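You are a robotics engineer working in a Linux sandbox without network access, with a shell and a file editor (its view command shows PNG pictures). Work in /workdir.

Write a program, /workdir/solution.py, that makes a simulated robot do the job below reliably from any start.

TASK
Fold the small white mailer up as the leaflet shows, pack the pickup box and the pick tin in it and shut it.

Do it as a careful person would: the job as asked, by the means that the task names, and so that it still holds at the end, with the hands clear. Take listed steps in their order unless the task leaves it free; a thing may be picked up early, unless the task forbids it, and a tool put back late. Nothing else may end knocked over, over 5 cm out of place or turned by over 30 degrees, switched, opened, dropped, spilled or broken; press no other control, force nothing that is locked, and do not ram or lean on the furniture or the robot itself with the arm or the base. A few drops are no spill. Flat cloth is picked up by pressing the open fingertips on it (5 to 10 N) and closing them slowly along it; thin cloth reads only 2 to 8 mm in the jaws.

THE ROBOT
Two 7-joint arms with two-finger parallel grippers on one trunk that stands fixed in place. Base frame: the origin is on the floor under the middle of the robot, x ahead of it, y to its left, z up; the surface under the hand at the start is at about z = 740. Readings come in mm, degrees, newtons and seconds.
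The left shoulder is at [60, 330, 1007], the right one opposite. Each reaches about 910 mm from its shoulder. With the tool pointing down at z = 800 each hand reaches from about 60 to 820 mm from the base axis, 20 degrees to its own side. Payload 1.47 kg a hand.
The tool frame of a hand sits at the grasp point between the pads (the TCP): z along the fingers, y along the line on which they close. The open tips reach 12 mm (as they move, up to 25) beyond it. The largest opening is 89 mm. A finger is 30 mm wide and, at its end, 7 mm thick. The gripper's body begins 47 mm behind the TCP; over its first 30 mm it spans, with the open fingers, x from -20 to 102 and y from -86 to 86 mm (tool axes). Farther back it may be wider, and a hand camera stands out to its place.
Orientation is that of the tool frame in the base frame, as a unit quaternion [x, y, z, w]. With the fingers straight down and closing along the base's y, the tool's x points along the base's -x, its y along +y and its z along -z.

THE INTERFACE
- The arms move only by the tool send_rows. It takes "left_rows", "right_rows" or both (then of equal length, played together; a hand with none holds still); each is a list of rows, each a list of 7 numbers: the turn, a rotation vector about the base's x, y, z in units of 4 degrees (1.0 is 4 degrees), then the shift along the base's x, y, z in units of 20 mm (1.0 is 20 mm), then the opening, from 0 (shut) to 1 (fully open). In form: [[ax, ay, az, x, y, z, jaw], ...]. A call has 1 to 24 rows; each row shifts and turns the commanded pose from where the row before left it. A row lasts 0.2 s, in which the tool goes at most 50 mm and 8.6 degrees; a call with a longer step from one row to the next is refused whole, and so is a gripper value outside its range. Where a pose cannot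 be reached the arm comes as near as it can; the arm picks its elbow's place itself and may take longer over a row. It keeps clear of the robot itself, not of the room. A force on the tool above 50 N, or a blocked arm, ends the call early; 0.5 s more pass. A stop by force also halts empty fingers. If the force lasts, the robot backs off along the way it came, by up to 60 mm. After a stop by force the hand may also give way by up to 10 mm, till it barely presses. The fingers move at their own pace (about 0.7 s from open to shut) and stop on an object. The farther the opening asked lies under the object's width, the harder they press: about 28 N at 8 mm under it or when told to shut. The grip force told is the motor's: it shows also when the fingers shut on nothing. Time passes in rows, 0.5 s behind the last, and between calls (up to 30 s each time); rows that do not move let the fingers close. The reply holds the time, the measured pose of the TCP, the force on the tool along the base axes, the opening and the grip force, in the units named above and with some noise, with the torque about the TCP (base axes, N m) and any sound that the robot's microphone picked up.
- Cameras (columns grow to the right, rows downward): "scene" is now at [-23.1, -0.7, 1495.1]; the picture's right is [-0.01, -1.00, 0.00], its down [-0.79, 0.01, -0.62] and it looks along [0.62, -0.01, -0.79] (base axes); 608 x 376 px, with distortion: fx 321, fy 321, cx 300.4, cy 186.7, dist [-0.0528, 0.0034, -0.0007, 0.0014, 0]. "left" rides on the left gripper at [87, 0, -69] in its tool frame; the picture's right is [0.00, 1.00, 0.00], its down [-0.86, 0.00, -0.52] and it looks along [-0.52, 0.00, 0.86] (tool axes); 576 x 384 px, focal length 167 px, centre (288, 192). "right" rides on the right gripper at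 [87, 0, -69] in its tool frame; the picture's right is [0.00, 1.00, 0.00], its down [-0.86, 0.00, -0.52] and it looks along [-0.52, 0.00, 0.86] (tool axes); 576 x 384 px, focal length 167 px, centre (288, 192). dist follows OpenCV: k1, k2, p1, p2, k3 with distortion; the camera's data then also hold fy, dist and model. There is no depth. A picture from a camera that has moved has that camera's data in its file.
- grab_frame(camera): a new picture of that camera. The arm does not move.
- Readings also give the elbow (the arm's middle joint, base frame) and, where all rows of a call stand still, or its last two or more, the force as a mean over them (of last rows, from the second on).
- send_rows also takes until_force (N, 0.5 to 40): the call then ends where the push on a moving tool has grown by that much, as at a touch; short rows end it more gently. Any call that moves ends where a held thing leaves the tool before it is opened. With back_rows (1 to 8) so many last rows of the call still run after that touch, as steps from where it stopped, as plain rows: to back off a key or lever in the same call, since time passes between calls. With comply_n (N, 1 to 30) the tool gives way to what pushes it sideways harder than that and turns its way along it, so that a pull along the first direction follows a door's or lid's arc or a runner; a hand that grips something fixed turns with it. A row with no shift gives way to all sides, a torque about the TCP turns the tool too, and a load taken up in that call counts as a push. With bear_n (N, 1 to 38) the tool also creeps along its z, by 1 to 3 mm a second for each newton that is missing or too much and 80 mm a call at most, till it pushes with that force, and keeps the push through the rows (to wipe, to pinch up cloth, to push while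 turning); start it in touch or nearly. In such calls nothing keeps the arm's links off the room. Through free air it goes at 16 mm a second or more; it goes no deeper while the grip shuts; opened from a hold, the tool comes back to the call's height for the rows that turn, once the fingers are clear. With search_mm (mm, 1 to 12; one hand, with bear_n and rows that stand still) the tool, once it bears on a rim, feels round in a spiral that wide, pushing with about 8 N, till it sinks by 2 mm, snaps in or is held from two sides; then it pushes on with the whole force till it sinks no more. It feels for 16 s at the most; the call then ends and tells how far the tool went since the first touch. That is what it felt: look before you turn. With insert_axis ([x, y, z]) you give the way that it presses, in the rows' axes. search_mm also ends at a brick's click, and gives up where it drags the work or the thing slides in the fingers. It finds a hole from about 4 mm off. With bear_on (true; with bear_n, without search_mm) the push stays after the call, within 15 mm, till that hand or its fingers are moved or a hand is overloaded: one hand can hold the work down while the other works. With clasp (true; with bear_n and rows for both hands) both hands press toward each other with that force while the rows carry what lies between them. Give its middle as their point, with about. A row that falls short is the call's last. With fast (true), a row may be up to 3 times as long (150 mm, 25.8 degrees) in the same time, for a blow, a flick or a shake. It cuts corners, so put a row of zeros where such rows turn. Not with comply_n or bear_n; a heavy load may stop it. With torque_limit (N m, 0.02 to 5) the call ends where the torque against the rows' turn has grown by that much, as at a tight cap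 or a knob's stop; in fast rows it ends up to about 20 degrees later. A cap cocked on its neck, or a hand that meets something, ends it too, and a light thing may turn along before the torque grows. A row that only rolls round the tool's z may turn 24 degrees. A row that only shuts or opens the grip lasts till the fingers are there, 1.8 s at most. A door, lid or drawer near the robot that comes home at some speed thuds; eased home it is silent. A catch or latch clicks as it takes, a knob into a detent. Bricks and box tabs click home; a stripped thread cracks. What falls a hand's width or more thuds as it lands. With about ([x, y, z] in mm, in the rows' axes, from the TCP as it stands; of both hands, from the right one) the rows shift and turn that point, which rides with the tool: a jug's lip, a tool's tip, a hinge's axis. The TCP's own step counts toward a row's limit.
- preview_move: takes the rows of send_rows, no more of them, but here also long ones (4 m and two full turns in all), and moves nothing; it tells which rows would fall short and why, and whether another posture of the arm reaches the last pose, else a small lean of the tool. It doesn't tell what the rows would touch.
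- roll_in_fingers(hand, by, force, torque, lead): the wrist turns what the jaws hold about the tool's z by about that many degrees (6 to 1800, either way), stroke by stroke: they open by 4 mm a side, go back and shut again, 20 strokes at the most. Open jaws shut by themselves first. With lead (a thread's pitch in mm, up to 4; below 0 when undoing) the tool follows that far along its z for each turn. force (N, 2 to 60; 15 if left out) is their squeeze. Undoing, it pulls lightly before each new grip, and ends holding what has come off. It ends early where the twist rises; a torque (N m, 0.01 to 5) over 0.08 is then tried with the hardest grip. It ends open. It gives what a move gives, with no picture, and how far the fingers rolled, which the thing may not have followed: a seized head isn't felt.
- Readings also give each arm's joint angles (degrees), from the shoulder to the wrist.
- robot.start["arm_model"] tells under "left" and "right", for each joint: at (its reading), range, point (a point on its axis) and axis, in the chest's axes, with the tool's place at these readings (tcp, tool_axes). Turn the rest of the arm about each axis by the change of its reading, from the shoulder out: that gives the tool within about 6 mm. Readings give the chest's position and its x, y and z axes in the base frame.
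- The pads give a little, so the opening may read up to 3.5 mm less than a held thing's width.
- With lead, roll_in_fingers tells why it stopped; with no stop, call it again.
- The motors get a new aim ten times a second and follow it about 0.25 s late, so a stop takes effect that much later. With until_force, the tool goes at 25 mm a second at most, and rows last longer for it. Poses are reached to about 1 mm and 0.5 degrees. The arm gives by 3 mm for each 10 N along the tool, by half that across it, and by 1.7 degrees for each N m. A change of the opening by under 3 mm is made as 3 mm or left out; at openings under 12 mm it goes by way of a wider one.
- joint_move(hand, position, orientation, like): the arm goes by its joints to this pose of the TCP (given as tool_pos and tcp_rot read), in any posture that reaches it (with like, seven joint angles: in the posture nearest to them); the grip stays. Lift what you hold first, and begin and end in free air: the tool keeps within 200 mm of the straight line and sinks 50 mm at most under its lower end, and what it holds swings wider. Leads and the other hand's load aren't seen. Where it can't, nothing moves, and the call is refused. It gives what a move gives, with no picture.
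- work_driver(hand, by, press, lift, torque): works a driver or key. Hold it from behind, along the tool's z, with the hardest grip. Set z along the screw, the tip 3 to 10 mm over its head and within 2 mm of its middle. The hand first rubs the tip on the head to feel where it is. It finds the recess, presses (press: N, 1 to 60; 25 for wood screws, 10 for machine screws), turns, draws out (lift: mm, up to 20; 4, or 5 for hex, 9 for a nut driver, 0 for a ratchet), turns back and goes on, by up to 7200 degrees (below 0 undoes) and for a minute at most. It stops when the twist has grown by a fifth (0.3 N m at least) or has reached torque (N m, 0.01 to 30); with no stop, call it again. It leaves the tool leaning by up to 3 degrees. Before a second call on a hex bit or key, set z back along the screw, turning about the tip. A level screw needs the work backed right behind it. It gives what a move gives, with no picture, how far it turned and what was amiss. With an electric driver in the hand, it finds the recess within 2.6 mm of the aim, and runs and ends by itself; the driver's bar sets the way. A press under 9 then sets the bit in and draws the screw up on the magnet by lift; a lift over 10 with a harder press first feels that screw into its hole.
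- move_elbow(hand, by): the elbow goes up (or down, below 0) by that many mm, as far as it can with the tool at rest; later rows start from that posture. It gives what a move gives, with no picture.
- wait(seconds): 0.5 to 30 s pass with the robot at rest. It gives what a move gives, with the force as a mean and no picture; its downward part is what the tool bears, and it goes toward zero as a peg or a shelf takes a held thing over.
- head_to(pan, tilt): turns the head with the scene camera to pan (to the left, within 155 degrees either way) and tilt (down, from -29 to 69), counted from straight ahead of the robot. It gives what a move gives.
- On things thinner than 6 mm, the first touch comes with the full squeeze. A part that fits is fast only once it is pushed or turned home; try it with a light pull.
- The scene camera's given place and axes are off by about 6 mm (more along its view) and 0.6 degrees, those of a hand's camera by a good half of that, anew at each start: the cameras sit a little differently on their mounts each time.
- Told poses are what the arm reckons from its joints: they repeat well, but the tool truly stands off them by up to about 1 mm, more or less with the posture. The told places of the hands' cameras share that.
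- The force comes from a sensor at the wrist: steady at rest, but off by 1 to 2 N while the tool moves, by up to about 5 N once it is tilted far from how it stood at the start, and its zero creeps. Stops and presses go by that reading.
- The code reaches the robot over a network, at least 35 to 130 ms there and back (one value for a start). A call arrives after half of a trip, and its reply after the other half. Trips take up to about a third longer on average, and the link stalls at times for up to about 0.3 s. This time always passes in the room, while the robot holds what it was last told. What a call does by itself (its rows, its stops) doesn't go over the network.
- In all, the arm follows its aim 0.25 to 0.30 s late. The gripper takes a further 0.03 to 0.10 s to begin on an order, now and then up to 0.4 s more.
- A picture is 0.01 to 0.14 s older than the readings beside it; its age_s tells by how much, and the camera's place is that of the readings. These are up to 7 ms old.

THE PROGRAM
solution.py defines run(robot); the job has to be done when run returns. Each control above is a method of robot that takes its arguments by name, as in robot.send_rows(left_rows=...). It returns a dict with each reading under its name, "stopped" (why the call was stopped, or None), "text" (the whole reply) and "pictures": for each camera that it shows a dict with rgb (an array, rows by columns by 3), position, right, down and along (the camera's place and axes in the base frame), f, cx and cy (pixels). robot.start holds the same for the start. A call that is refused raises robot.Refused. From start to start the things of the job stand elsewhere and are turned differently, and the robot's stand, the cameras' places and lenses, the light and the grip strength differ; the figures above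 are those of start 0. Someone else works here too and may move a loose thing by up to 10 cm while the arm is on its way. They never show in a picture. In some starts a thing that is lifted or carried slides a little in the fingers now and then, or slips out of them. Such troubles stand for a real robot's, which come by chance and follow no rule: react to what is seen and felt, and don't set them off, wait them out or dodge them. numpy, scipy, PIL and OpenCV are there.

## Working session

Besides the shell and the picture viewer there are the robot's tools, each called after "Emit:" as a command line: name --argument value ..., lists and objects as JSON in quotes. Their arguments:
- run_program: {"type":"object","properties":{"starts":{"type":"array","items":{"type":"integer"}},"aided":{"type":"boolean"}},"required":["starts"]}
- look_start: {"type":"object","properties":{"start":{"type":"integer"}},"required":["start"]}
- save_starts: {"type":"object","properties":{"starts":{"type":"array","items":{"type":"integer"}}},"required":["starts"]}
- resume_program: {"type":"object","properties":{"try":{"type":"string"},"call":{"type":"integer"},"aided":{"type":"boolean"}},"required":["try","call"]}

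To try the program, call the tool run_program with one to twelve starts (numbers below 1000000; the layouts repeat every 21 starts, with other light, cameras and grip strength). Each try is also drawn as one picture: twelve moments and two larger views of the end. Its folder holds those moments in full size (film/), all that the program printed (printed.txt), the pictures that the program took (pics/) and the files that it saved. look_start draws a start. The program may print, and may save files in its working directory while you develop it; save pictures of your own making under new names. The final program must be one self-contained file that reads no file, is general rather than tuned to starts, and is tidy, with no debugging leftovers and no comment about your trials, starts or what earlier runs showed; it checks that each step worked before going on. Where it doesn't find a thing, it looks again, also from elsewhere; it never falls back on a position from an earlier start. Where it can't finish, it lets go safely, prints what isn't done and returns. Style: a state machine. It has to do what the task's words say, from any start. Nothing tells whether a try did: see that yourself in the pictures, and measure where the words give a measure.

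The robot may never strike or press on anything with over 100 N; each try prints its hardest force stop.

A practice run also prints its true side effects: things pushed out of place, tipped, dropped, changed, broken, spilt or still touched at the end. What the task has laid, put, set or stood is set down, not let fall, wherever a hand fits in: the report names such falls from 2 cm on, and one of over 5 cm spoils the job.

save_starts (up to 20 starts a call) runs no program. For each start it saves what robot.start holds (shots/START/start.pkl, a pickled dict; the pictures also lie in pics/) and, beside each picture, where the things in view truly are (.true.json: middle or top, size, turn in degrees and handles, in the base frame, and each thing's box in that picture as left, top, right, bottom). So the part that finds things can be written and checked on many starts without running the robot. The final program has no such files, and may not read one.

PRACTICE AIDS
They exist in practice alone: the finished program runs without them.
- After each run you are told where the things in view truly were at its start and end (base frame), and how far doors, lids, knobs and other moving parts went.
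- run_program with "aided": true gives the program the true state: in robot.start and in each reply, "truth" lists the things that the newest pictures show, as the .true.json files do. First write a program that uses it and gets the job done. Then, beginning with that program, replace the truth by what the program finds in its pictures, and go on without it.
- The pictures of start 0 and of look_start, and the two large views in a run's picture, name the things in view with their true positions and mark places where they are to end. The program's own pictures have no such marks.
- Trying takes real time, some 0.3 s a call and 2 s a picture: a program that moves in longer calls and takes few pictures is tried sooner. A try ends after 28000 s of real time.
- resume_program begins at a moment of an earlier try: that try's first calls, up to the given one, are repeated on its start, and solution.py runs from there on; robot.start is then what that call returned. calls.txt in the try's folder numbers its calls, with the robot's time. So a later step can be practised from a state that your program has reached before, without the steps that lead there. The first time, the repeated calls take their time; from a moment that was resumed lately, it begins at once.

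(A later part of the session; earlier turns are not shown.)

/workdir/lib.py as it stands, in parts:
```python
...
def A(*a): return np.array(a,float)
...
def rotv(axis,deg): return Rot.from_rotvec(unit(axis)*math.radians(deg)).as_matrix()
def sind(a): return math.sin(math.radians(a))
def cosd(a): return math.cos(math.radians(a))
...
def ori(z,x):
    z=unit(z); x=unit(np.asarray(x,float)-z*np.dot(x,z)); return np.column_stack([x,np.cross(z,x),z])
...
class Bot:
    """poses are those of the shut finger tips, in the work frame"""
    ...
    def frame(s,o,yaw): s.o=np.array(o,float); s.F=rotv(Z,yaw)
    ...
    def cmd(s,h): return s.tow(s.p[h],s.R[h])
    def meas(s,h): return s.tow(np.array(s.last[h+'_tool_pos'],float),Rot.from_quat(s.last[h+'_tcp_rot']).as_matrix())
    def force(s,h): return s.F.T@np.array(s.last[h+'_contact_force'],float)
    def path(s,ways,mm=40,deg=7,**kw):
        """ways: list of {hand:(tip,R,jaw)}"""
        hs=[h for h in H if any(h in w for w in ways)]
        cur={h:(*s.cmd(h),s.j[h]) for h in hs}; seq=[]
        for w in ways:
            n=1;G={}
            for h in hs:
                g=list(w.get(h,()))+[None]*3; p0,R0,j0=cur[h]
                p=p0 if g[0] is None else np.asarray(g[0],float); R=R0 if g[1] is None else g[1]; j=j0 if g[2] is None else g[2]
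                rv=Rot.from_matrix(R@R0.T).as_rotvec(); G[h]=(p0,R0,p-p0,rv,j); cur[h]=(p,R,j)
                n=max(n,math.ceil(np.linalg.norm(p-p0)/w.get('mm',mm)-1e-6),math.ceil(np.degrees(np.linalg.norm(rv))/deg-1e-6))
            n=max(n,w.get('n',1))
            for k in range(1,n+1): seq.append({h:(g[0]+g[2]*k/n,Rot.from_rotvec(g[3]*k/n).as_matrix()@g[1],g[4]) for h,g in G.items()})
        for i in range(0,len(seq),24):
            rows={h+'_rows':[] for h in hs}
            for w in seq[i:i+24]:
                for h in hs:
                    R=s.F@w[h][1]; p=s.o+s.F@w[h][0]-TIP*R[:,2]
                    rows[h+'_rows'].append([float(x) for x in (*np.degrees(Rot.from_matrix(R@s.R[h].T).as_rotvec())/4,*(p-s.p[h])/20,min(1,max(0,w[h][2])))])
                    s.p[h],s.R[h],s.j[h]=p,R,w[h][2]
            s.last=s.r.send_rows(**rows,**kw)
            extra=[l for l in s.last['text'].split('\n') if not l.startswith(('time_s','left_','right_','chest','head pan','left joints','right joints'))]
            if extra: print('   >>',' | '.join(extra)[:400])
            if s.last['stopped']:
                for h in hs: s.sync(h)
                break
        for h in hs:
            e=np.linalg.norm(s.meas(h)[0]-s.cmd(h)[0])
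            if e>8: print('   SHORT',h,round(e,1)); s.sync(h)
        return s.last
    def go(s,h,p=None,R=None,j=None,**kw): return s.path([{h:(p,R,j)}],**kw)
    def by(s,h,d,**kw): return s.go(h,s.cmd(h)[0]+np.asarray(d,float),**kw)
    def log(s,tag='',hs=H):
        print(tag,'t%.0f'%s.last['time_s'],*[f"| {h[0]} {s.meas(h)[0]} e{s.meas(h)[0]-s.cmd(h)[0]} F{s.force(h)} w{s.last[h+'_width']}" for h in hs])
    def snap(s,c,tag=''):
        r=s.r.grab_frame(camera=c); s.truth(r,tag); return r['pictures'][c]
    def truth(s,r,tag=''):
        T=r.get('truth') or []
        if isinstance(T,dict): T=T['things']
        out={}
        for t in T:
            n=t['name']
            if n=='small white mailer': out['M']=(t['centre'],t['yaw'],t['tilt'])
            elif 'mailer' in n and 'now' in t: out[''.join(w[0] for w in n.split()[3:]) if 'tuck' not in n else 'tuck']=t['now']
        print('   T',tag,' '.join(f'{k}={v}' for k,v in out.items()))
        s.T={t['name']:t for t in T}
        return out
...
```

Emit:
run_program --starts '[20]' --aided true

```text
start 20: the program ran to its end; ended at 29 s after 16 calls; force stops 0; side effects: pk box is still touched; picture: runs/005_start20/film.png
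truly, at the start (base frame, mm): small white mailer middle [563.0, 43.0, 741.0], turned -90.0 degrees; pickup box middle [575.0, 418.0, 749.0], turned -91.0 degrees; small white mailer inside top [567.0, 43.0, 743.0], turned -90.0 degrees; pick tin middle [580.0, -210.0, 748.0], turned 0.0 degrees; small white mailer right front ear middle [481.0, -66.0, 741.0], turned to -0.0 degrees (shut 90.0, open 0.0); small white mailer right wall top middle [563.0, -108.0, 741.0], turned to 0.0 degrees (shut 90.0, open 0.0); small white mailer right outer wall middle [563.0, -75.0, 741.0], turned to -0.0 degrees (shut 90.0, open 0.0); small white mailer right inner wall middle [563.0, -140.0, 741.0], turned to 0.0 degrees (shut 90.0, open 0.0); small white mailer front wall middle [479.0, 43.0, 741.0], turned to 0.0 degrees (shut 90.0, open 0.0); small white mailer right back ear middle [645.0, -66.0, 741.0], turned to 0.0 degrees (shut 90.0, open 0.0); small white mailer left front ear middle [480.0, 151.0, 741.0], turned to -0.0 degrees (shut 90.0, open 0.0); small white mailer back wall middle [646.0, 43.0, 741.0], turned to -0.0 degrees (shut 90.0, open 0.0); small white mailer left inner wall middle [562.0, 226.0, 741.0], turned to 0.0 degrees (shut 90.0, open 0.0); small white mailer left wall top middle [562.0, 194.0, 741.0], turned to 0.0 degrees (shut 90.0, open 0.0); small white mailer left outer wall middle [562.0, 161.0, 741.0], turned to -0.0 degrees (shut 90.0, open 0.0); small white mailer right lid wing middle [729.0, -55.0, 741.0], turned to 0.0 degrees (shut 90.0, open 0.0)
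truly, at the end (base frame, mm): small white mailer middle [563.0, 43.0, 741.0], turned -90.0 degrees; pickup box middle [575.0, 418.0, 749.0], turned -91.0 degrees; small white mailer inside top [567.0, 43.0, 743.0], turned -90.0 degrees; pick tin middle [580.0, -210.0, 748.0], turned 0.0 degrees; small white mailer front wall middle [480.0, 42.0, 742.0], turned to 0.0 degrees (shut 90.0, open 0.0); small white mailer left outer wall middle [563.0, 161.0, 742.0], turned to 0.0 degrees (shut 90.0, open 0.0); small white mailer right front ear middle [481.0, -66.0, 742.0], turned to -0.0 degrees (shut 90.0, open 0.0); small white mailer back wall middle [647.0, 43.0, 741.0], turned to -0.0 degrees (shut 90.0, open 0.0); small white mailer left back ear middle [645.0, 151.0, 742.0], turned to 0.0 degrees (shut 90.0, open 0.0); small white mailer left wall top middle [563.0, 193.0, 742.0], turned to -0.0 degrees (shut 90.0, open 0.0); small white mailer left front ear middle [481.0, 151.0, 742.0], turned to 0.0 degrees (shut 90.0, open 0.0); small white mailer left inner wall middle [563.0, 226.0, 742.0], turned to -0.0 degrees (shut 90.0, open 0.0); small white mailer right outer wall middle [563.0, -75.0, 742.0], turned to 0.0 degrees (shut 90.0, open 0.0); small white mailer left lid wing middle [729.0, 142.0, 741.0], turned to 0.0 degrees (shut 90.0, open 0.0); small white mailer lid middle [729.0, 43.0, 742.0], turned to 0.0 degrees (shut 90.0, open 0.0); small white mailer right wall top middle [564.0, -108.0, 742.0], turned to 0.0 degrees (shut 90.0, open 0.0)
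truly, parts that move: small white mailer right front ear turns from 90 (shut) to 0 (open) degrees: -0 at the start, -0 to -0 on the way, -0 at the end; small white mailer right wall top turns from 90 (shut) to 0 (open) degrees: 0 at the start, 0 to 0 on the way, 0 at the end; small white mailer right outer wall turns from 90 (shut) to 0 (open) degrees: -0 at the start, -0 to -0 on the way, 0 at the end; small white mailer right inner wall turns from 90 (shut) to 0 (open) degrees: 0 at the start, 0 to 0 on the way, 0 at the end; small white mailer front wall turns from 90 (shut) to 0 (open) degrees: 0 at the start, 0 to 0 on the way, 0 at the end; small white mailer right back ear turns from 90 (shut) to 0 (open) degrees: 0 at the start, 0 to 0 on the way, 0 at the end; small white mailer left front ear turns from 90 (shut) to 0 (open) degrees: -0 at the start, -0 to -0 on the way, 0 at the end; small white mailer back wall turns from 90 (shut) to 0 (open) degrees: -0 at the start, -0 to -0 on the way, -0 at the end
   T  M=([563.0, 43.0, 741.0], -90.0, 0) rfe=-0.0 rwt=0.0 row=-0.0 riw=0.0 fw=0.0 rbe=0.0 lfe=-0.0 bw=-0.0 liw=0.0 lwt=0.0 low=-0.0 rlw=0.0
   jm left [  6.8 -20.3  -1.9 130.9  -0.7  69.4  95.3] 0.2 [6.6, -20.2, -1.7, 130.8, -0.6, 69.5, 95.4] None
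   jm right [  6.8 -20.3  -1.9 130.9  -0.7  69.4  95.3] 0.2 [6.2, -20.4, -1.3, 131.0, -0.5, 69.4, 95.0] None
 t14 | l [ 10.1 150.5 150.3] e[0.1 0.5 0.3] F[-0.3 -0.2  0.2] w0.0 | r [-123.8  -60.8  149.5] e[ 1.2 -0.8 -0.5] F[ 0.   0.  -0.1] w0.0
 t17 | l [10.4 40.3 20. ] e[0.4 0.3 0. ] F[-0.4 -0.2  0.3] w0.0 | r [-124.4  -30.8   19.6] e[ 0.6 -0.8 -0.4] F[0.  0.  0.1] w0.0
   >> stopped in row 13 (right hand): the force on the tool changed by as much as was asked; the commanded pose now lies on the row's line, as far along as the tool got
table t20 | l [10.3 40.4 20. ] e[0.3 0.4 0. ] F[-0.5 -0.2  0.2] w0.0 | r [-124.7  -30.6   -1.2] e[0. 0. 0.] F[0.1 0.2 0.6] w0.0
press t21 | r [-124.7  -30.7   -1.2] e[ 0. -0.  1.] F[-0.7 -0.5  2.6] w0.0
press t22 | r [-124.7  -30.7   -1.3] e[ 0.  -0.   1.9] F[-1.5 -1.4  5. ] w0.0
rise t22 | r [-124.7  -30.6   -1.2] e[0. 0. 1.] F[-0.7 -0.4  2.6] w0.0
rise t23 | r [-124.7  -30.6   -1.2] e[0. 0. 0.] F[0.  0.3 0.7] w0.0
rise t24 | r [-124.7  -30.4   -0.2] e[ 0.   0.2 -0. ] F[ 0.   0.  -0.1] w0.0
rise t25 | r [-124.6  -30.4    0.9] e[0.1 0.2 0.1] F[ 0.   0.  -0.2] w0.0
rise t26 | r [-124.6  -30.6    2. ] e[0.1 0.  0.2] F[ 0.2 -0.1  0. ] w0.0
   >> stopped in row 10 (left hand): the force on the tool changed by as much as was asked; the commanded pose now lies on the row's line, as far along as the tool got
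hold t28 | l [10.8 40.8  8.7] e[0. 0. 0.] F[-0.6  0.3  0.8] w0.0 | r [-124.6  -30.7    1.9] e[ 0.1 -0.1  0.1] F[0.  0.1 0.1] w0.0
   T  M=([563.0, 43.0, 741.0], -90.0, 0) fw=0.0 low=0.0 rfe=-0.0 bw=0.0 lbe=0.0 lwt=-0.0 lfe=0.0 liw=-0.0 row=0.0 llw=0.0 l=0.0 rwt=0.0
   T  M=([563.0, 43.0, 741.0], -90.0, 0) fw=0.0 low=0.0 rfe=-0.0 bw=0.0 lbe=0.0 lwt=-0.0 lfe=0.0 liw=-0.0 row=0.0 llw=0.0 l=0.0 rwt=0.0
   T  M=([563.0, 43.0, 741.0], -90.0, 0) fw=0.0 low=0.0 rfe=-0.0 bw=-0.0 lbe=0.0 lwt=-0.0 lfe=0.0 liw=-0.0 row=0.0 llw=0.0 l=0.0 rwt=0.0
```

```bash
cd /workdir; python3 show.py
```

```text
/workdir/runs/005_start20 ['019_right', '020_left', '021_scene']
```

View /workdir/v/a.png

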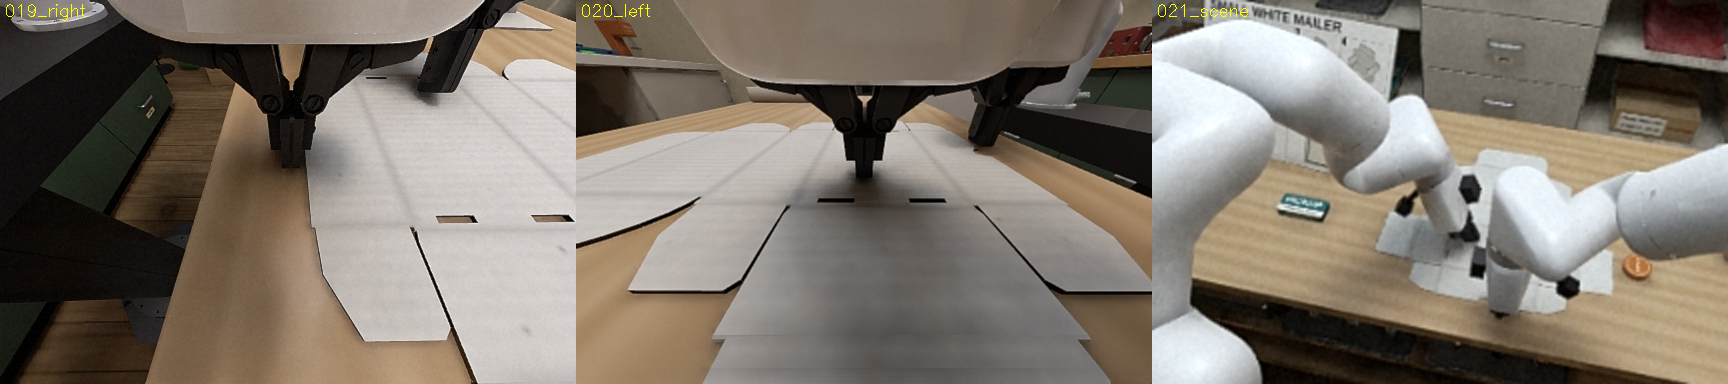

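```bash
cd /workdir; sed -i 's/^TIP=25./TIP=24./' lib.py; sed -i "s/if extra: print('   >>',' | '.join(extra)\[:400\])/extra=[l.replace('the force on the tool changed by as much as was asked; the commanded pose now lies on the row\\\\'s line, as far along as the tool got','touch') for l in extra]\n            if extra: print('   >>',' | '.join(extra)[:300])/" lib.py; grep -n "extra" lib.py | cut -c1-150; cat > e1.py <<'E'
def run(robot):
    b=Bot(robot); b.frame((563,43,740),0)
    b.go('left',(10,40,3)); b.go('right',(-123,-30,0)); b.log()
    for u in (-120,-119,-118,-117): b.go('right',(u,-30,0)); b.log('push')
    def arc(t,i=2): return (-54-(58.4-i)*cosd(t)-1.5*sind(t)-7,-30,58.4*sind(t))
    for t in (3,6,10,20,30):
        b.go('right',arc(t),mm=3); b.log(f'arc{t}')
    b.snap('right')
    b.by('right',(-10,0,0)); b.log('off'); b.snap('right')
    robot.wait(seconds=10); b.snap('right')
E
cat lib.py e1.py > solution.py
```

```text
50:            extra=[l for l in s.last['text'].split('\n') if not l.startswith(('time_s','left_','right_','chest','head pan','left joints','right joi
51:            extra=[l.replace('the force on the tool changed by as much as was asked; the commanded pose now lies on the row\'s line, as far along a
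52:            if extra: print('   >>',' | '.join(extra)[:300])
```

Emit:
resume_program --try "005_start20" --call 13 --aided true

```text
start 20: the program ran to its end; ended at 52 s after 16 calls; force stops 0; side effects: pk box is still touched; picture: runs/006_start20/film.png
truly, at the start (base frame, mm): small white mailer middle [563.0, 43.0, 741.0], turned -90.0 degrees; pickup box middle [575.0, 418.0, 749.0], turned -91.0 degrees; small white mailer inside top [567.0, 43.0, 743.0], turned -90.0 degrees; pick tin middle [580.0, -210.0, 748.0], turned 0.0 degrees; small white mailer right front ear middle [481.0, -66.0, 741.0], turned to -0.0 degrees (shut 90.0, open 0.0); small white mailer right wall top middle [563.0, -108.0, 741.0], turned to 0.0 degrees (shut 90.0, open 0.0); small white mailer right outer wall middle [563.0, -75.0, 741.0], turned to -0.0 degrees (shut 90.0, open 0.0); small white mailer right inner wall middle [563.0, -140.0, 741.0], turned to 0.0 degrees (shut 90.0, open 0.0); small white mailer front wall middle [479.0, 43.0, 741.0], turned to 0.0 degrees (shut 90.0, open 0.0); small white mailer right back ear middle [645.0, -66.0, 741.0], turned to 0.0 degrees (shut 90.0, open 0.0); small white mailer left front ear middle [480.0, 151.0, 741.0], turned to -0.0 degrees (shut 90.0, open 0.0); small white mailer back wall middle [646.0, 43.0, 741.0], turned to -0.0 degrees (shut 90.0, open 0.0); small white mailer left inner wall middle [562.0, 226.0, 741.0], turned to 0.0 degrees (shut 90.0, open 0.0); small white mailer left wall top middle [562.0, 194.0, 741.0], turned to 0.0 degrees (shut 90.0, open 0.0); small white mailer left outer wall middle [562.0, 161.0, 741.0], turned to -0.0 degrees (shut 90.0, open 0.0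); small white mailer right lid wing middle [729.0, -55.0, 741.0], turned to 0.0 degrees (shut 90.0, open 0.0)
truly, at the end (base frame, mm): small white mailer middle [565.0, 42.0, 741.0], turned -90.0 degrees; pickup box middle [575.0, 418.0, 749.0], turned -91.0 degrees; small white mailer inside top [569.0, 42.0, 743.0], turned -90.0 degrees; pick tin middle [580.0, -210.0, 748.0], turned 0.0 degrees; small white mailer front wall middle [482.0, 42.0, 742.0], turned to 1.1 degrees (shut 90.0, open 0.0); small white mailer left outer wall middle [564.0, 160.0, 742.0], turned to 0.0 degrees (shut 90.0, open 0.0); small white mailer back wall middle [648.0, 42.0, 741.0], turned to 0.0 degrees (shut 90.0, open 0.0); small white mailer left back ear middle [646.0, 151.0, 742.0], turned to 0.0 degrees (shut 90.0, open 0.0); small white mailer right front ear middle [483.0, -67.0, 742.0], turned to 0.0 degrees (shut 90.0, open 0.0); small white mailer left wall top middle [564.0, 193.0, 742.0], turned to -0.0 degrees (shut 90.0, open 0.0); small white mailer left front ear middle [482.0, 150.0, 742.0], turned to 0.0 degrees (shut 90.0, open 0.0); small white mailer left inner wall middle [564.0, 225.0, 742.0], turned to -0.0 degrees (shut 90.0, open 0.0); small white mailer right outer wall middle [565.0, -76.0, 741.0], turned to -0.0 degrees (shut 90.0, open 0.0); small white mailer left lid wing middle [730.0, 141.0, 742.0], turned to 0.0 degrees (shut 90.0, open 0.0); small white mailer lid middle [730.0, 43.0, 742.0], turned to -0.0 degrees (shut 90.0, open 0.0); small white mailer right back ear middle [647.0, -66.0, 742.0], turned to 0.0 degrees (shut 90.0, open 0.0)
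truly, parts that move: small white mailer right front ear turns from 90 (shut) to 0 (open) degrees: -0 at the start, -0 to -0 on the way, 0 at the end; small white mailer right wall top turns from 90 (shut) to 0 (open) degrees: 0 at the start, 0 to 0 on the way, 0 at the end; small white mailer right outer wall turns from 90 (shut) to 0 (open) degrees: -0 at the start, -0 to -0 on the way, -0 at the end; small white mailer right inner wall turns from 90 (shut) to 0 (open) degrees: 0 at the start, 0 to 0 on the way, 0 at the end; small white mailer front wall turns from 90 (shut) to 0 (open) degrees: 0 at the start, 0 to 2.4 on the way, 1.1 at the end; small white mailer right back ear turns from 90 (shut) to 0 (open) degrees: 0 at the start, 0 to 0 on the way, 0 at the end; small white mailer left front ear turns from 90 (shut) to 0 (open) degrees: -0 at the start, -0 to -0 on the way, 0 at the end; small white mailer back wall turns from 90 (shut) to 0 (open) degrees: -0 at the start, -0 to -0 on the way, 0 at the end
 t30 | l [11.2 40.7  9. ] e[1.2 0.7 6. ] F[-3.2  2.8 10.6] w0.0 | r [-123.1  -30.    -0.1] e[-0.1  0.  -0.1] F[ 0.  -0.3  0. ] w0.0
push t31 | l [11.3 40.7  9. ] e[1.3 0.7 6. ] F[-3.4  3.  10.8] w0.0 | r [-120.   -30.4    0.2] e[ 0.  -0.4  0.2] F[-0.1  0.2  0.1] w0.0
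push t32 | l [11.3 40.7  9. ] e[1.3 0.7 6. ] F[-3.1  2.9 10.7] w0.0 | r [-119.7  -30.2    0.1] e[-0.7 -0.2  0.1] F[-1.1 -0.2  0.3] w0.0
push t33 | l [11.3 40.7  9.2] e[1.3 0.7 6.2] F[-2.6  2.6 10.2] w0.0 | r [-119.2  -30.     0.1] e[-1.2 -0.   0.1] F[-1.8 -1.1  0.1] w0.0
push t34 | l [12.5 40.6  9. ] e[2.5 0.6 6. ] F[-0.7  1.4  9.5] w0.0 | r [-118.1  -29.9    0.2] e[-1.1  0.1  0.2] F[-2.8 -1.2  0.5] w0.0
arc3 t35 | l [12.5 40.6  9. ] e[2.5 0.6 6. ] F[-0.5  1.4  9.3] w0.0 | r [-117.8  -29.8    2.7] e[-0.4  0.2 -0.4] F[-2.3 -0.8 -0.9] w0.0
arc6 t36 | l [12.5 40.6  9. ] e[2.5 0.6 6. ] F[-0.6  1.4  9.4] w0.0 | r [-117.6  -29.6    6.4] e[-0.4  0.4  0.3] F[ 0.1  0.  -0.2] w0.0
arc10 t37 | l [12.5 40.6  9. ] e[2.5 0.6 6. ] F[-0.6  1.4  9.2] w0.0 | r [-116.6  -29.9   10. ] e[ 0.2  0.1 -0.1] F[-0.1  0.  -0.3] w0.0
arc20 t39 | l [12.5 40.6  9. ] e[2.5 0.6 6. ] F[-0.4  1.3  9.2] w0.0 | r [-114.7  -29.6   20.3] e[-0.2  0.4  0.3] F[ 0.   0.  -0.1] w0.0
arc30 t40 | l [12.5 40.6  9. ] e[2.5 0.6 6. ] F[-0.5  1.4  9.2] w0.0 | r [-110.7  -30.1   29.5] e[-0.1 -0.1  0.3] F[ 0.2  0.  -0.2] w0.0
   T  M=([565.0, 42.0, 741.0], -90.0, 0) fw=1.1 low=0.0 bw=0.0 lbe=0.0 rfe=0.0 lwt=-0.0 lfe=0.0 liw=-0.0 row=-0.0 llw=0.0 l=-0.0 rwt=0.0
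off t41 | l [12.5 40.6  9. ] e[2.5 0.6 6. ] F[-0.4  1.3  9.2] w0.0 | r [-120.6  -30.3   29.1] e[-0.  -0.3 -0.1] F[ 0.1 -0.1  0.1] w0.0
   T  M=([565.0, 42.0, 741.0], -90.0, 0) fw=1.1 low=0.0 bw=0.0 lbe=0.0 rfe=0.0 lwt=-0.0 lfe=0.0 liw=-0.0 row=-0.0 llw=0.0 l=-0.0 rbe=0.0
   T  M=([565.0, 42.0, 741.0], -90.0, 0) fw=1.1 low=0.0 bw=0.0 lbe=0.0 rfe=0.0 lwt=-0.0 lfe=0.0 liw=-0.0 row=-0.0 llw=0.0 l=-0.0 rbe=0.0
```

```bash
cd /workdir; python3 show.py
```

```text
/workdir/runs/006_start20 ['033_right', '035_right', '038_right']
```

View /workdir/v/a.png

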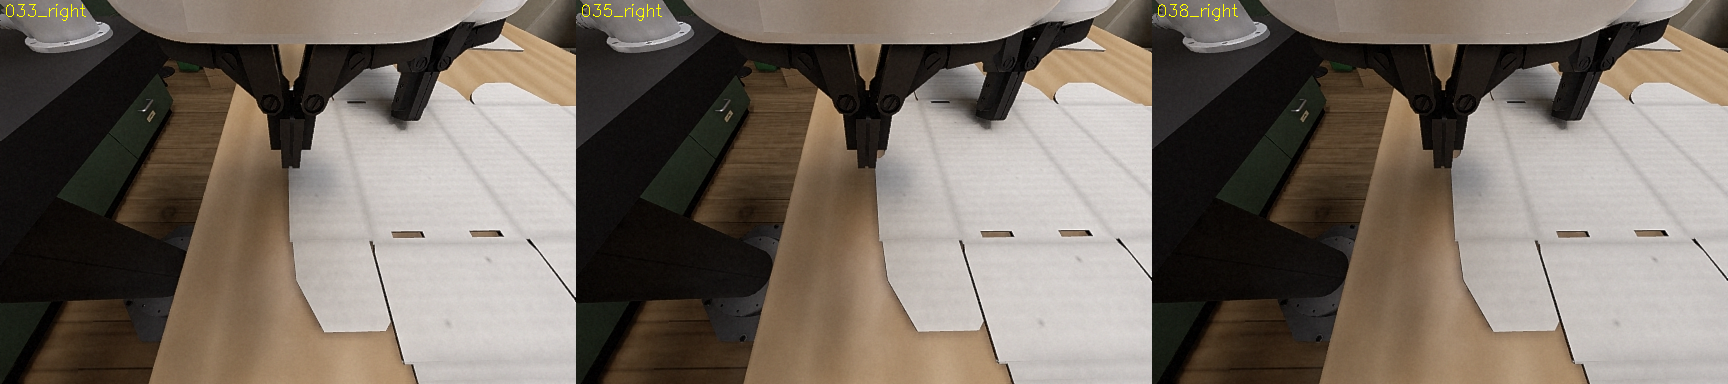

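```bash
cd /workdir; python3 - <<'E'
s=open('lib.py').read()
s=s.replace('''    def log(s,tag='',hs=H):
        print(tag,'t%.0f'%s.last['time_s'],*[f"| {h[0]} {s.meas(h)[0]} e{s.meas(h)[0]-s.cmd(h)[0]} F{s.force(h)} w{s.last[h+'_width']}" for h in hs])''','''    def log(s,tag='',hs=H,k=()):
        f=lambda v:','.join('%.1f'%x for x in v)
        T=s.truth(s.last,None)
        print(tag,*[f"|{h[0]} {f(s.meas(h)[0])} F{f(s.force(h))}" for h in hs],*[f'{x}={T.get(x)}' for x in k])''')
s=s.replace("        print('   T',tag,' '.join(f'{k}={v}' for k,v in out.items()))","        if tag is not None: print('   T',tag,' '.join(f'{k}={v}' for k,v in sorted(out.items()) if k=='M' or abs(v)>.5))")
s=s.replace("out['M']=(t['centre'],t['yaw'],t['tilt'])","out['M']='%d,%d,%d/%d/%d'%(*t['centre'],t['yaw']+90,t['tilt'])")
open('lib.py','w').write(s)
E
cat > e1.py <<'E'
def run(robot):
    b=Bot(robot); b.frame((563,43,740),0); R=['right']; K=('fw','M')
    b.go('left',(10,40,-3)); b.go('right',(-123,-30,-1)); b.log(k=K)
    b.snap('right')
    for u in (-117,-114,-112): b.go('right',(u,-30,-1)); b.log('push',k=K)
    def arc(t,i=7): return (-54-(58.4-i)*cosd(t)-1.5*sind(t)-7,-30,58.4*sind(t)-1)
    for t in (2,4,6,10,20,30):
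        b.go('right',arc(t),mm=3); b.log(f'arc{t}',R,K)
    b.by('right',(-12,0,0)); b.log('off',R,K); b.snap('right')
    b.last=robot.wait(seconds=5); b.log('wait',R,K)
E
cat lib.py e1.py > solution.py
```

```text
(no output)
```

Emit:
resume_program --try "005_start20" --call 13 --aided true

```text
start 20: the program ran to its end; ended at 47 s after 15 calls; force stops 0; side effects: pk box is still touched; picture: runs/007_start20/film.png
truly, at the start (base frame, mm): small white mailer middle [563.0, 43.0, 741.0], turned -90.0 degrees; pickup box middle [575.0, 418.0, 749.0], turned -91.0 degrees; small white mailer inside top [567.0, 43.0, 743.0], turned -90.0 degrees; pick tin middle [580.0, -210.0, 748.0], turned 0.0 degrees; small white mailer right front ear middle [481.0, -66.0, 741.0], turned to -0.0 degrees (shut 90.0, open 0.0); small white mailer right wall top middle [563.0, -108.0, 741.0], turned to 0.0 degrees (shut 90.0, open 0.0); small white mailer right outer wall middle [563.0, -75.0, 741.0], turned to -0.0 degrees (shut 90.0, open 0.0); small white mailer right inner wall middle [563.0, -140.0, 741.0], turned to 0.0 degrees (shut 90.0, open 0.0); small white mailer front wall middle [479.0, 43.0, 741.0], turned to 0.0 degrees (shut 90.0, open 0.0); small white mailer right back ear middle [645.0, -66.0, 741.0], turned to 0.0 degrees (shut 90.0, open 0.0); small white mailer left front ear middle [480.0, 151.0, 741.0], turned to -0.0 degrees (shut 90.0, open 0.0); small white mailer back wall middle [646.0, 43.0, 741.0], turned to -0.0 degrees (shut 90.0, open 0.0); small white mailer left inner wall middle [562.0, 226.0, 741.0], turned to 0.0 degrees (shut 90.0, open 0.0); small white mailer left wall top middle [562.0, 194.0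, 741.0], turned to 0.0 degrees (shut 90.0, open 0.0); small white mailer left outer wall middle [562.0, 161.0, 741.0], turned to -0.0 degrees (shut 90.0, open 0.0); small white mailer right lid wing middle [729.0, -55.0, 741.0], turned to 0.0 degrees (shut 90.0, open 0.0)
truly, at the end (base frame, mm): small white mailer middle [567.0, 41.0, 741.0], turned -89.0 degrees; pickup box middle [575.0, 418.0, 749.0], turned -91.0 degrees; small white mailer inside top [571.0, 41.0, 743.0], turned -89.0 degrees; pick tin middle [580.0, -210.0, 748.0], turned 0.0 degrees; small white mailer front wall middle [484.0, 40.0, 742.0], turned to 0.5 degrees (shut 90.0, open 0.0); small white mailer left outer wall middle [565.0, 159.0, 741.0], turned to 0.0 degrees (shut 90.0, open 0.0); small white mailer back wall middle [651.0, 43.0, 741.0], turned to 0.0 degrees (shut 90.0, open 0.0); small white mailer left back ear middle [648.0, 151.0, 742.0], turned to 0.0 degrees (shut 90.0, open 0.0); small white mailer left wall top middle [565.0, 192.0, 742.0], turned to -0.0 degrees (shut 90.0, open 0.0); small white mailer right front ear middle [487.0, -69.0, 742.0], turned to 0.0 degrees (shut 90.0, open 0.0); small white mailer left front ear middle [483.0, 149.0, 742.0], turned to 0.0 degrees (shut 90.0, open 0.0); small white mailer left inner wall middle [564.0, 224.0, 742.0], turned to -0.0 degrees (shut 90.0, open 0.0); small white mailer right outer wall middle [569.0, -77.0, 742.0], turned to 0.0 degrees (shut 90.0, open 0.0); small white mailer left lid wing middle [732.0, 142.0, 742.0], turned to 0.0 degrees (shut 90.0, open 0.0); small white mailer lid middle [733.0, 44.0, 742.0], turned to -0.0 degrees (shut 90.0, open 0.0); small white mailer right back ear middle [651.0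, -66.0, 742.0], turned to 0.0 degrees (shut 90.0, open 0.0)
truly, parts that move: small white mailer right front ear turns from 90 (shut) to 0 (open) degrees: -0 at the start, -0 to -0 on the way, 0 at the end; small white mailer right wall top turns from 90 (shut) to 0 (open) degrees: 0 at the start, 0 to 0 on the way, 0 at the end; small white mailer right outer wall turns from 90 (shut) to 0 (open) degrees: -0 at the start, -0 to 0.1 on the way, 0 at the end; small white mailer right inner wall turns from 90 (shut) to 0 (open) degrees: 0 at the start, 0 to 0 on the way, 0 at the end; small white mailer front wall turns from 90 (shut) to 0 (open) degrees: 0 at the start, 0 to 2.8 on the way, 0.5 at the end; small white mailer right back ear turns from 90 (shut) to 0 (open) degrees: 0 at the start, 0 to 0 on the way, 0 at the end; small white mailer left front ear turns from 90 (shut) to 0 (open) degrees: -0 at the start, -0 to -0 on the way, 0 at the end; small white mailer back wall turns from 90 (shut) to 0 (open) degrees: -0 at the start, -0 to -0 on the way, 0 at the end
   SHORT left 12.0
 |l 12.2,40.5,8.8 F-6.1,3.5,20.0 |r -123.3,-29.9,-0.3 F-0.5,-0.6,1.9 fw=0.1 M=564,42,741/0/0
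   T  M=564,42,741/0/0
push |l 12.3,40.5,8.8 F-6.0,3.4,20.2 |r -118.6,-29.3,-0.4 F-3.0,-0.2,2.8 fw=0.1 M=564,42,741/0/0
push |l 12.9,40.3,8.6 F-4.6,3.0,19.2 |r -117.5,-29.5,-0.1 F-5.3,-0.2,3.7 fw=0.0 M=565,42,741/0/0
push |l 13.5,40.3,8.6 F-3.5,2.6,18.6 |r -116.3,-29.7,-0.1 F-6.9,-1.2,4.8 fw=0.0 M=566,42,741/1/0
arc2 |r -115.9,-29.9,-0.1 F-5.1,-0.9,1.3 fw=0.0 M=567,42,741/1/0
arc4 |r -115.6,-30.4,1.4 F-3.1,-0.1,-0.4 fw=1.5 M=567,41,741/1/0
arc6 |r -115.5,-30.3,2.8 F-3.0,-0.8,-0.9 fw=2.8 M=567,41,741/1/0
arc10 |r -112.5,-29.7,9.1 F0.1,-0.1,-0.3 fw=0.5 M=567,41,741/1/0
arc20 |r -109.9,-29.8,19.1 F0.1,-0.1,-0.2 fw=0.5 M=567,41,741/1/0
arc30 |r -106.2,-30.1,28.8 F0.1,0.2,-0.1 fw=0.5 M=567,41,741/1/0
off |r -118.2,-30.1,28.5 F0.1,0.2,0.0 fw=0.5 M=567,41,741/1/0
   T  M=567,41,741/1/0
wait |r -118.5,-30.3,28.4 F0.1,0.1,0.0 fw=0.5 M=567,41,741/1/0
```

```bash
cd /workdir; sed -i 's/if e>8: print/if e>16: print/' lib.py; cat >> lib.py <<'E'
def reach(w): return math.sqrt(55**2-(w/2-8.5)**2)-54.3
def at(P,R,w,y,x=0):
    """pose that puts the point (x,y) of the plane of the finger ends at P"""
    return (np.asarray(P,float)-R@A(x,y,reach(w)),R,w/89)
E
cat > e1.py <<'E'
def run(robot):
    b=Bot(robot); b.frame((563,43,740),0); R=['right']; K=('fw','M')
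    b.go('left',(10,40,-3)); b.by('right',(0,0,20))
    W=60
    def pose(u,z,tilt=8):
        RR=rotv(Y,-tilt)@ori(-Z,-Y); s=-np.sign(RR[0,1])
        return at((u,-30,z),RR,W,s*W/2)
    b.go('right',*pose(-118,20)); b.go('right',*pose(-118,1.2)); b.log(k=K)
    b.snap('right')
    for u in (-110,-106): b.go('right',*pose(u,1.2)); b.log('push',k=K)
    def arc(t,i=7): return pose(-54-(58.4-i)*cosd(t),58.4*sind(t)+1.2,8+t*.3)
    for t in (2,4,6,8,10,14,20,30,45):
        b.go('right',*arc(t),mm=3); b.log(f'arc{t}',R,K)
    b.by('right',(-12,0,0)); b.log('off',R,K); b.snap('right')
    b.last=robot.wait(seconds=5); b.log('wait',R,K)
E
cat lib.py e1.py > solution.py
```

```text
(no output)
```

Emit:
resume_program --try "005_start20" --call 13 --aided true

```text
start 20: the program ran to its end; ended at 51 s after 19 calls; force stops 0; side effects: pk box is still touched; picture: runs/008_start20/film.png
truly, at the start (base frame, mm): small white mailer middle [563.0, 43.0, 741.0], turned -90.0 degrees; pickup box middle [575.0, 418.0, 749.0], turned -91.0 degrees; small white mailer inside top [567.0, 43.0, 743.0], turned -90.0 degrees; pick tin middle [580.0, -210.0, 748.0], turned 0.0 degrees; small white mailer right front ear middle [481.0, -66.0, 741.0], turned to -0.0 degrees (shut 90.0, open 0.0); small white mailer right wall top middle [563.0, -108.0, 741.0], turned to 0.0 degrees (shut 90.0, open 0.0); small white mailer right outer wall middle [563.0, -75.0, 741.0], turned to -0.0 degrees (shut 90.0, open 0.0); small white mailer right inner wall middle [563.0, -140.0, 741.0], turned to 0.0 degrees (shut 90.0, open 0.0); small white mailer front wall middle [479.0, 43.0, 741.0], turned to 0.0 degrees (shut 90.0, open 0.0); small white mailer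 right back ear middle [645.0, -66.0, 741.0], turned to 0.0 degrees (shut 90.0, open 0.0); small white mailer left front ear middle [480.0, 151.0, 741.0], turned to -0.0 degrees (shut 90.0, open 0.0); small white mailer back wall middle [646.0, 43.0, 741.0], turned to -0.0 degrees (shut 90.0, open 0.0); small white mailer left inner wall middle [562.0, 226.0, 741.0], turned to 0.0 degrees (shut 90.0, open 0.0); small white mailer left wall top middle [562.0, 194.0, 741.0], turned to 0.0 degrees (shut 90.0, open 0.0); small white mailer left outer wall middle [562.0, 161.0, 741.0], turned to -0.0 degrees (shut 90.0, open 0.0); small white mailer right lid wing middle [729.0, -55.0, 741.0], turned to 0.0 degrees (shut 90.0, open 0.0)
truly, at the end (base frame, mm): small white mailer middle [565.0, 42.0, 741.0], turned -90.0 degrees; pickup box middle [575.0, 418.0, 749.0], turned -91.0 degrees; small white mailer inside top [569.0, 42.0, 743.0], turned -90.0 degrees; pick tin middle [580.0, -210.0, 748.0], turned 0.0 degrees; small white mailer left outer wall middle [565.0, 160.0, 741.0], turned to 0.0 degrees (shut 90.0, open 0.0); small white mailer front wall middle [482.0, 41.0, 742.0], turned to 0.0 degrees (shut 90.0, open 0.0); small white mailer back wall middle [649.0, 42.0, 741.0], turned to 0.0 degrees (shut 90.0, open 0.0); small white mailer left back ear middle [647.0, 150.0, 742.0], turned to 0.0 degrees (shut 90.0, open 0.0); small white mailer left wall top middle [565.0, 192.0, 742.0], turned to -0.0 degrees (shut 90.0, open 0.0); small white mailer right front ear middle [483.0, -67.0, 742.0], turned to -0.0 degrees (shut 90.0, open 0.0); small white mailer left front ear middle [483.0, 150.0, 742.0], turned to 0.0 degrees (shut 90.0, open 0.0); small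 white mailer left inner wall middle [565.0, 225.0, 742.0], turned to -0.0 degrees (shut 90.0, open 0.0); small white mailer right outer wall middle [565.0, -76.0, 742.0], turned to 0.1 degrees (shut 90.0, open 0.0); small white mailer right wall top middle [565.0, -109.0, 742.0], turned to 0.0 degrees (shut 90.0, open 0.0); small white mailer left lid wing middle [731.0, 141.0, 741.0], turned to 0.0 degrees (shut 90.0, open 0.0); small white mailer lid middle [730.0, 42.0, 742.0], turned to -0.0 degrees (shut 90.0, open 0.0)
truly, parts that move: small white mailer right front ear turns from 90 (shut) to 0 (open) degrees: -0 at the start, -0 to -0 on the way, -0 at the end; small white mailer right wall top turns from 90 (shut) to 0 (open) degrees: 0 at the start, 0 to 0 on the way, 0 at the end; small white mailer right outer wall turns from 90 (shut) to 0 (open) degrees: -0 at the start, -0 to 0.1 on the way, 0.1 at the end; small white mailer right inner wall turns from 90 (shut) to 0 (open) degrees: 0 at the start, 0 to 0 on the way, 0 at the end; small white mailer front wall turns from 90 (shut) to 0 (open) degrees: 0 at the start, 0 to 0.1 on the way, 0 at the end; small white mailer right back ear turns from 90 (shut) to 0 (open) degrees: 0 at the start, 0 to 0 on the way, 0 at the end; small white mailer left front ear turns from 90 (shut) to 0 (open) degrees: -0 at the start, -0 to -0 on the way, 0 at the end; small white mailer back wall turns from 90 (shut) to 0 (open) degrees: -0 at the start, -0 to -0 on the way, 0 at the end
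 |l 12.3,40.5,8.8 F-6.1,3.6,20.6 |r -88.2,-29.8,2.1 F0.3,0.2,-0.3 fw=0.1 M=564,42,741/0/0
   T  M=564,42,741/0/0
push |l 12.3,40.5,8.8 F-5.8,3.3,19.9 |r -80.3,-29.8,3.2 F-0.2,-0.2,1.9 fw=0.0 M=564,42,741/0/0
push |l 12.4,40.5,8.8 F-5.7,3.3,20.0 |r -78.0,-29.5,3.4 F-2.6,-0.6,5.1 fw=-0.0 M=565,42,741/0/0
arc2 |r -76.0,-30.0,4.2 F-0.9,0.0,1.4 fw=0.0 M=565,42,741/0/0
arc4 |r -75.5,-30.1,7.1 F0.1,-0.1,-0.2 fw=0.0 M=565,42,741/0/0
arc6 |r -75.7,-29.9,8.4 F0.3,0.0,-0.1 fw=0.0 M=565,42,741/0/0
arc8 |r -74.8,-30.0,11.8 F0.3,-0.1,-0.3 fw=0.0 M=565,42,741/0/0
arc10 |r -75.0,-29.8,14.1 F0.1,-0.1,-0.3 fw=0.0 M=565,42,741/0/0
arc14 |r -73.9,-30.3,18.3 F0.4,-0.1,-0.4 fw=0.0 M=565,42,741/0/0
arc20 |r -72.6,-30.3,25.2 F0.5,-0.1,-0.4 fw=0.0 M=565,42,741/0/0
arc30 |r -69.3,-30.0,35.2 F0.4,-0.2,-0.7 fw=0.0 M=565,42,741/0/0
arc45 |r -61.4,-30.0,50.7 F0.3,-0.1,-0.6 fw=0.0 M=565,42,741/0/0
off |r -73.3,-30.5,50.2 F0.4,-0.1,-0.6 fw=0.0 M=565,42,741/0/0
   T  M=565,42,741/0/0
wait |r -73.5,-30.2,50.0 F0.7,-0.2,-0.7 fw=0.0 M=565,42,741/0/0
```

```bash
cd /workdir; python3 show.py
```

```text
/workdir/runs/008_start20 ['025_right', '040_right']
```

View /workdir/v/a.png

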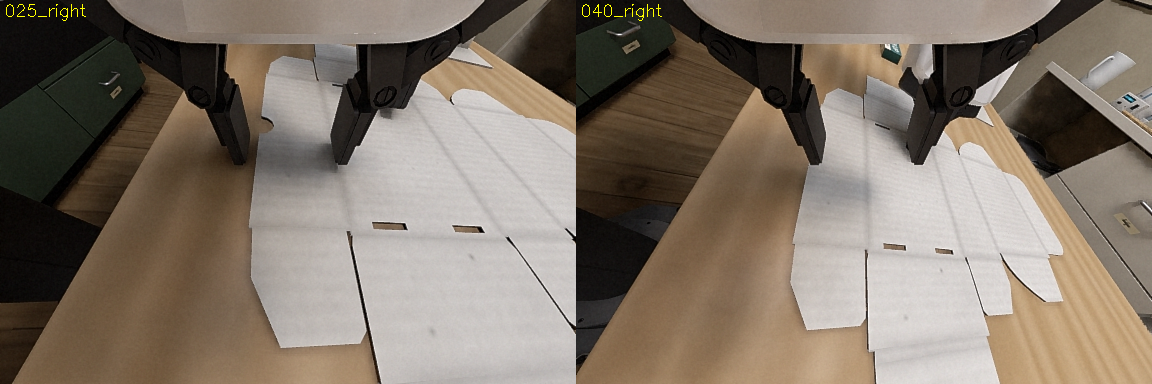

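```bash
cd /workdir; python3 -c "
import cv2,numpy as np
a=cv2.imread('runs/008_start20/pics/025_right.png')[::-1,::-1][70:190,190:400]
b=cv2.imread('runs/005_start20/pics/019_right.png')[::-1,::-1][30:190,240:500]
g=lambda x,s:cv2.resize((255*(x/255.)**.45).astype('u1'),None,fx=s,fy=s,interpolation=cv2.INTER_CUBIC)
a=g(a,4);b=g(b,3)
cv2.imwrite('v/a.png',np.hstack([a,b]))
"
```

```text
(no output)
```

View /workdir/v/a.png

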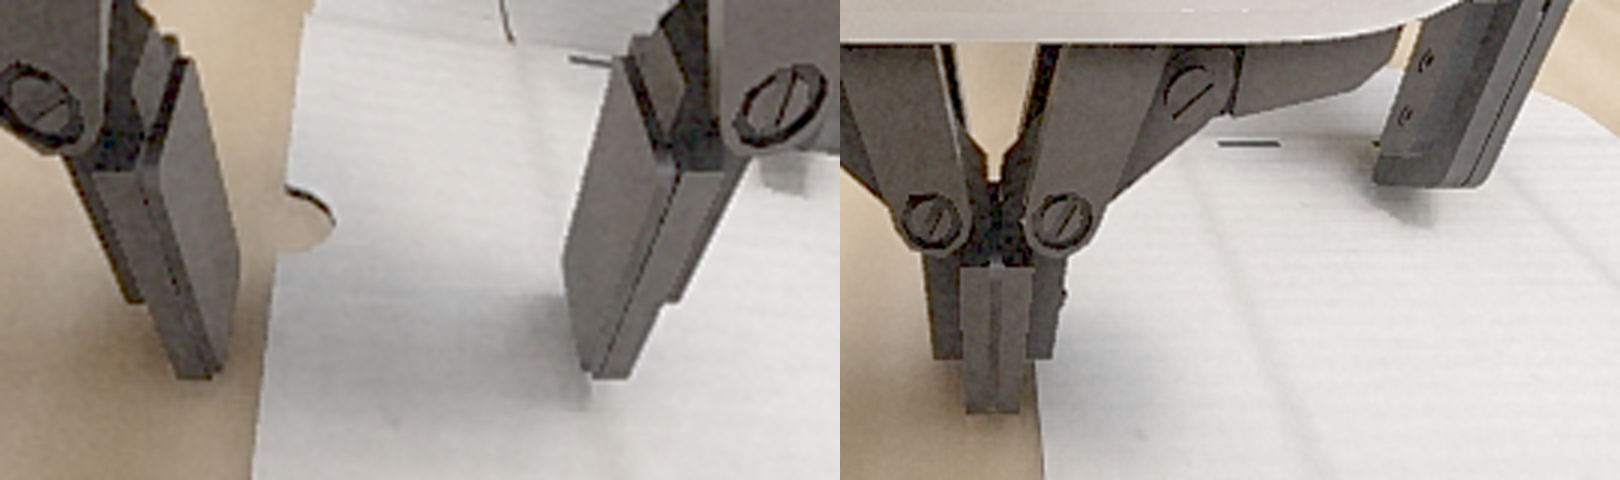

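```bash
cd /workdir; cat > e1.py <<'E'
def run(robot):
    b=Bot(robot); b.frame((563,43,740),0); R=['right']; K=('fw',)
    b.go('left',(10,40,-3)); b.by('right',(0,0,20)); b.snap('right',None)
    def trial(name,RR,W,y,x,push):
        m=b.T['small white mailer']; du=m['centre'][0]-563+.5
        def pose(u,z): return at((u+du,-25,z),RR,W,y,x)
        b.path([{'right':pose(-120,25)},{'right':pose(-117,4)}]); b.go('right',*pose(-117,-.7),mm=3); b.log(name,R,K)
        b.go('right',*pose(-112.4+push,-.7),mm=3); b.log(' push',R,K+('M',))
        for t in (2,4,6,9,14,20,30):
            b.go('right',*pose(-54-(58.4-push)*cosd(t),58.4*sind(t)-.7),mm=3); b.log(f' arc{t}',R,K)
            if t>=6 and b.truth(b.last,None)['fw']<t*.2: break
        b.by('right',(-12,0,0)); b.log(' off',R,K)
        return b.truth(b.last,None)['fw']>4
    RR=rotv(Y,-3)@ori(-Z,-Y); s=-np.sign(RR[0,1])
    if trial('pad',RR,80,s*40,0,7): return
    if trial('corner',ori(-Z,(-1,-1,0)),0,7*np.sign(ori(-Z,(-1,-1,0))[0,1]),-15,7): return
    if trial('side',ori(-Z,(-1,-.0,0)),0,0,-15,7): return
E
cat lib.py e1.py > solution.py
```

```text
(no output)
```

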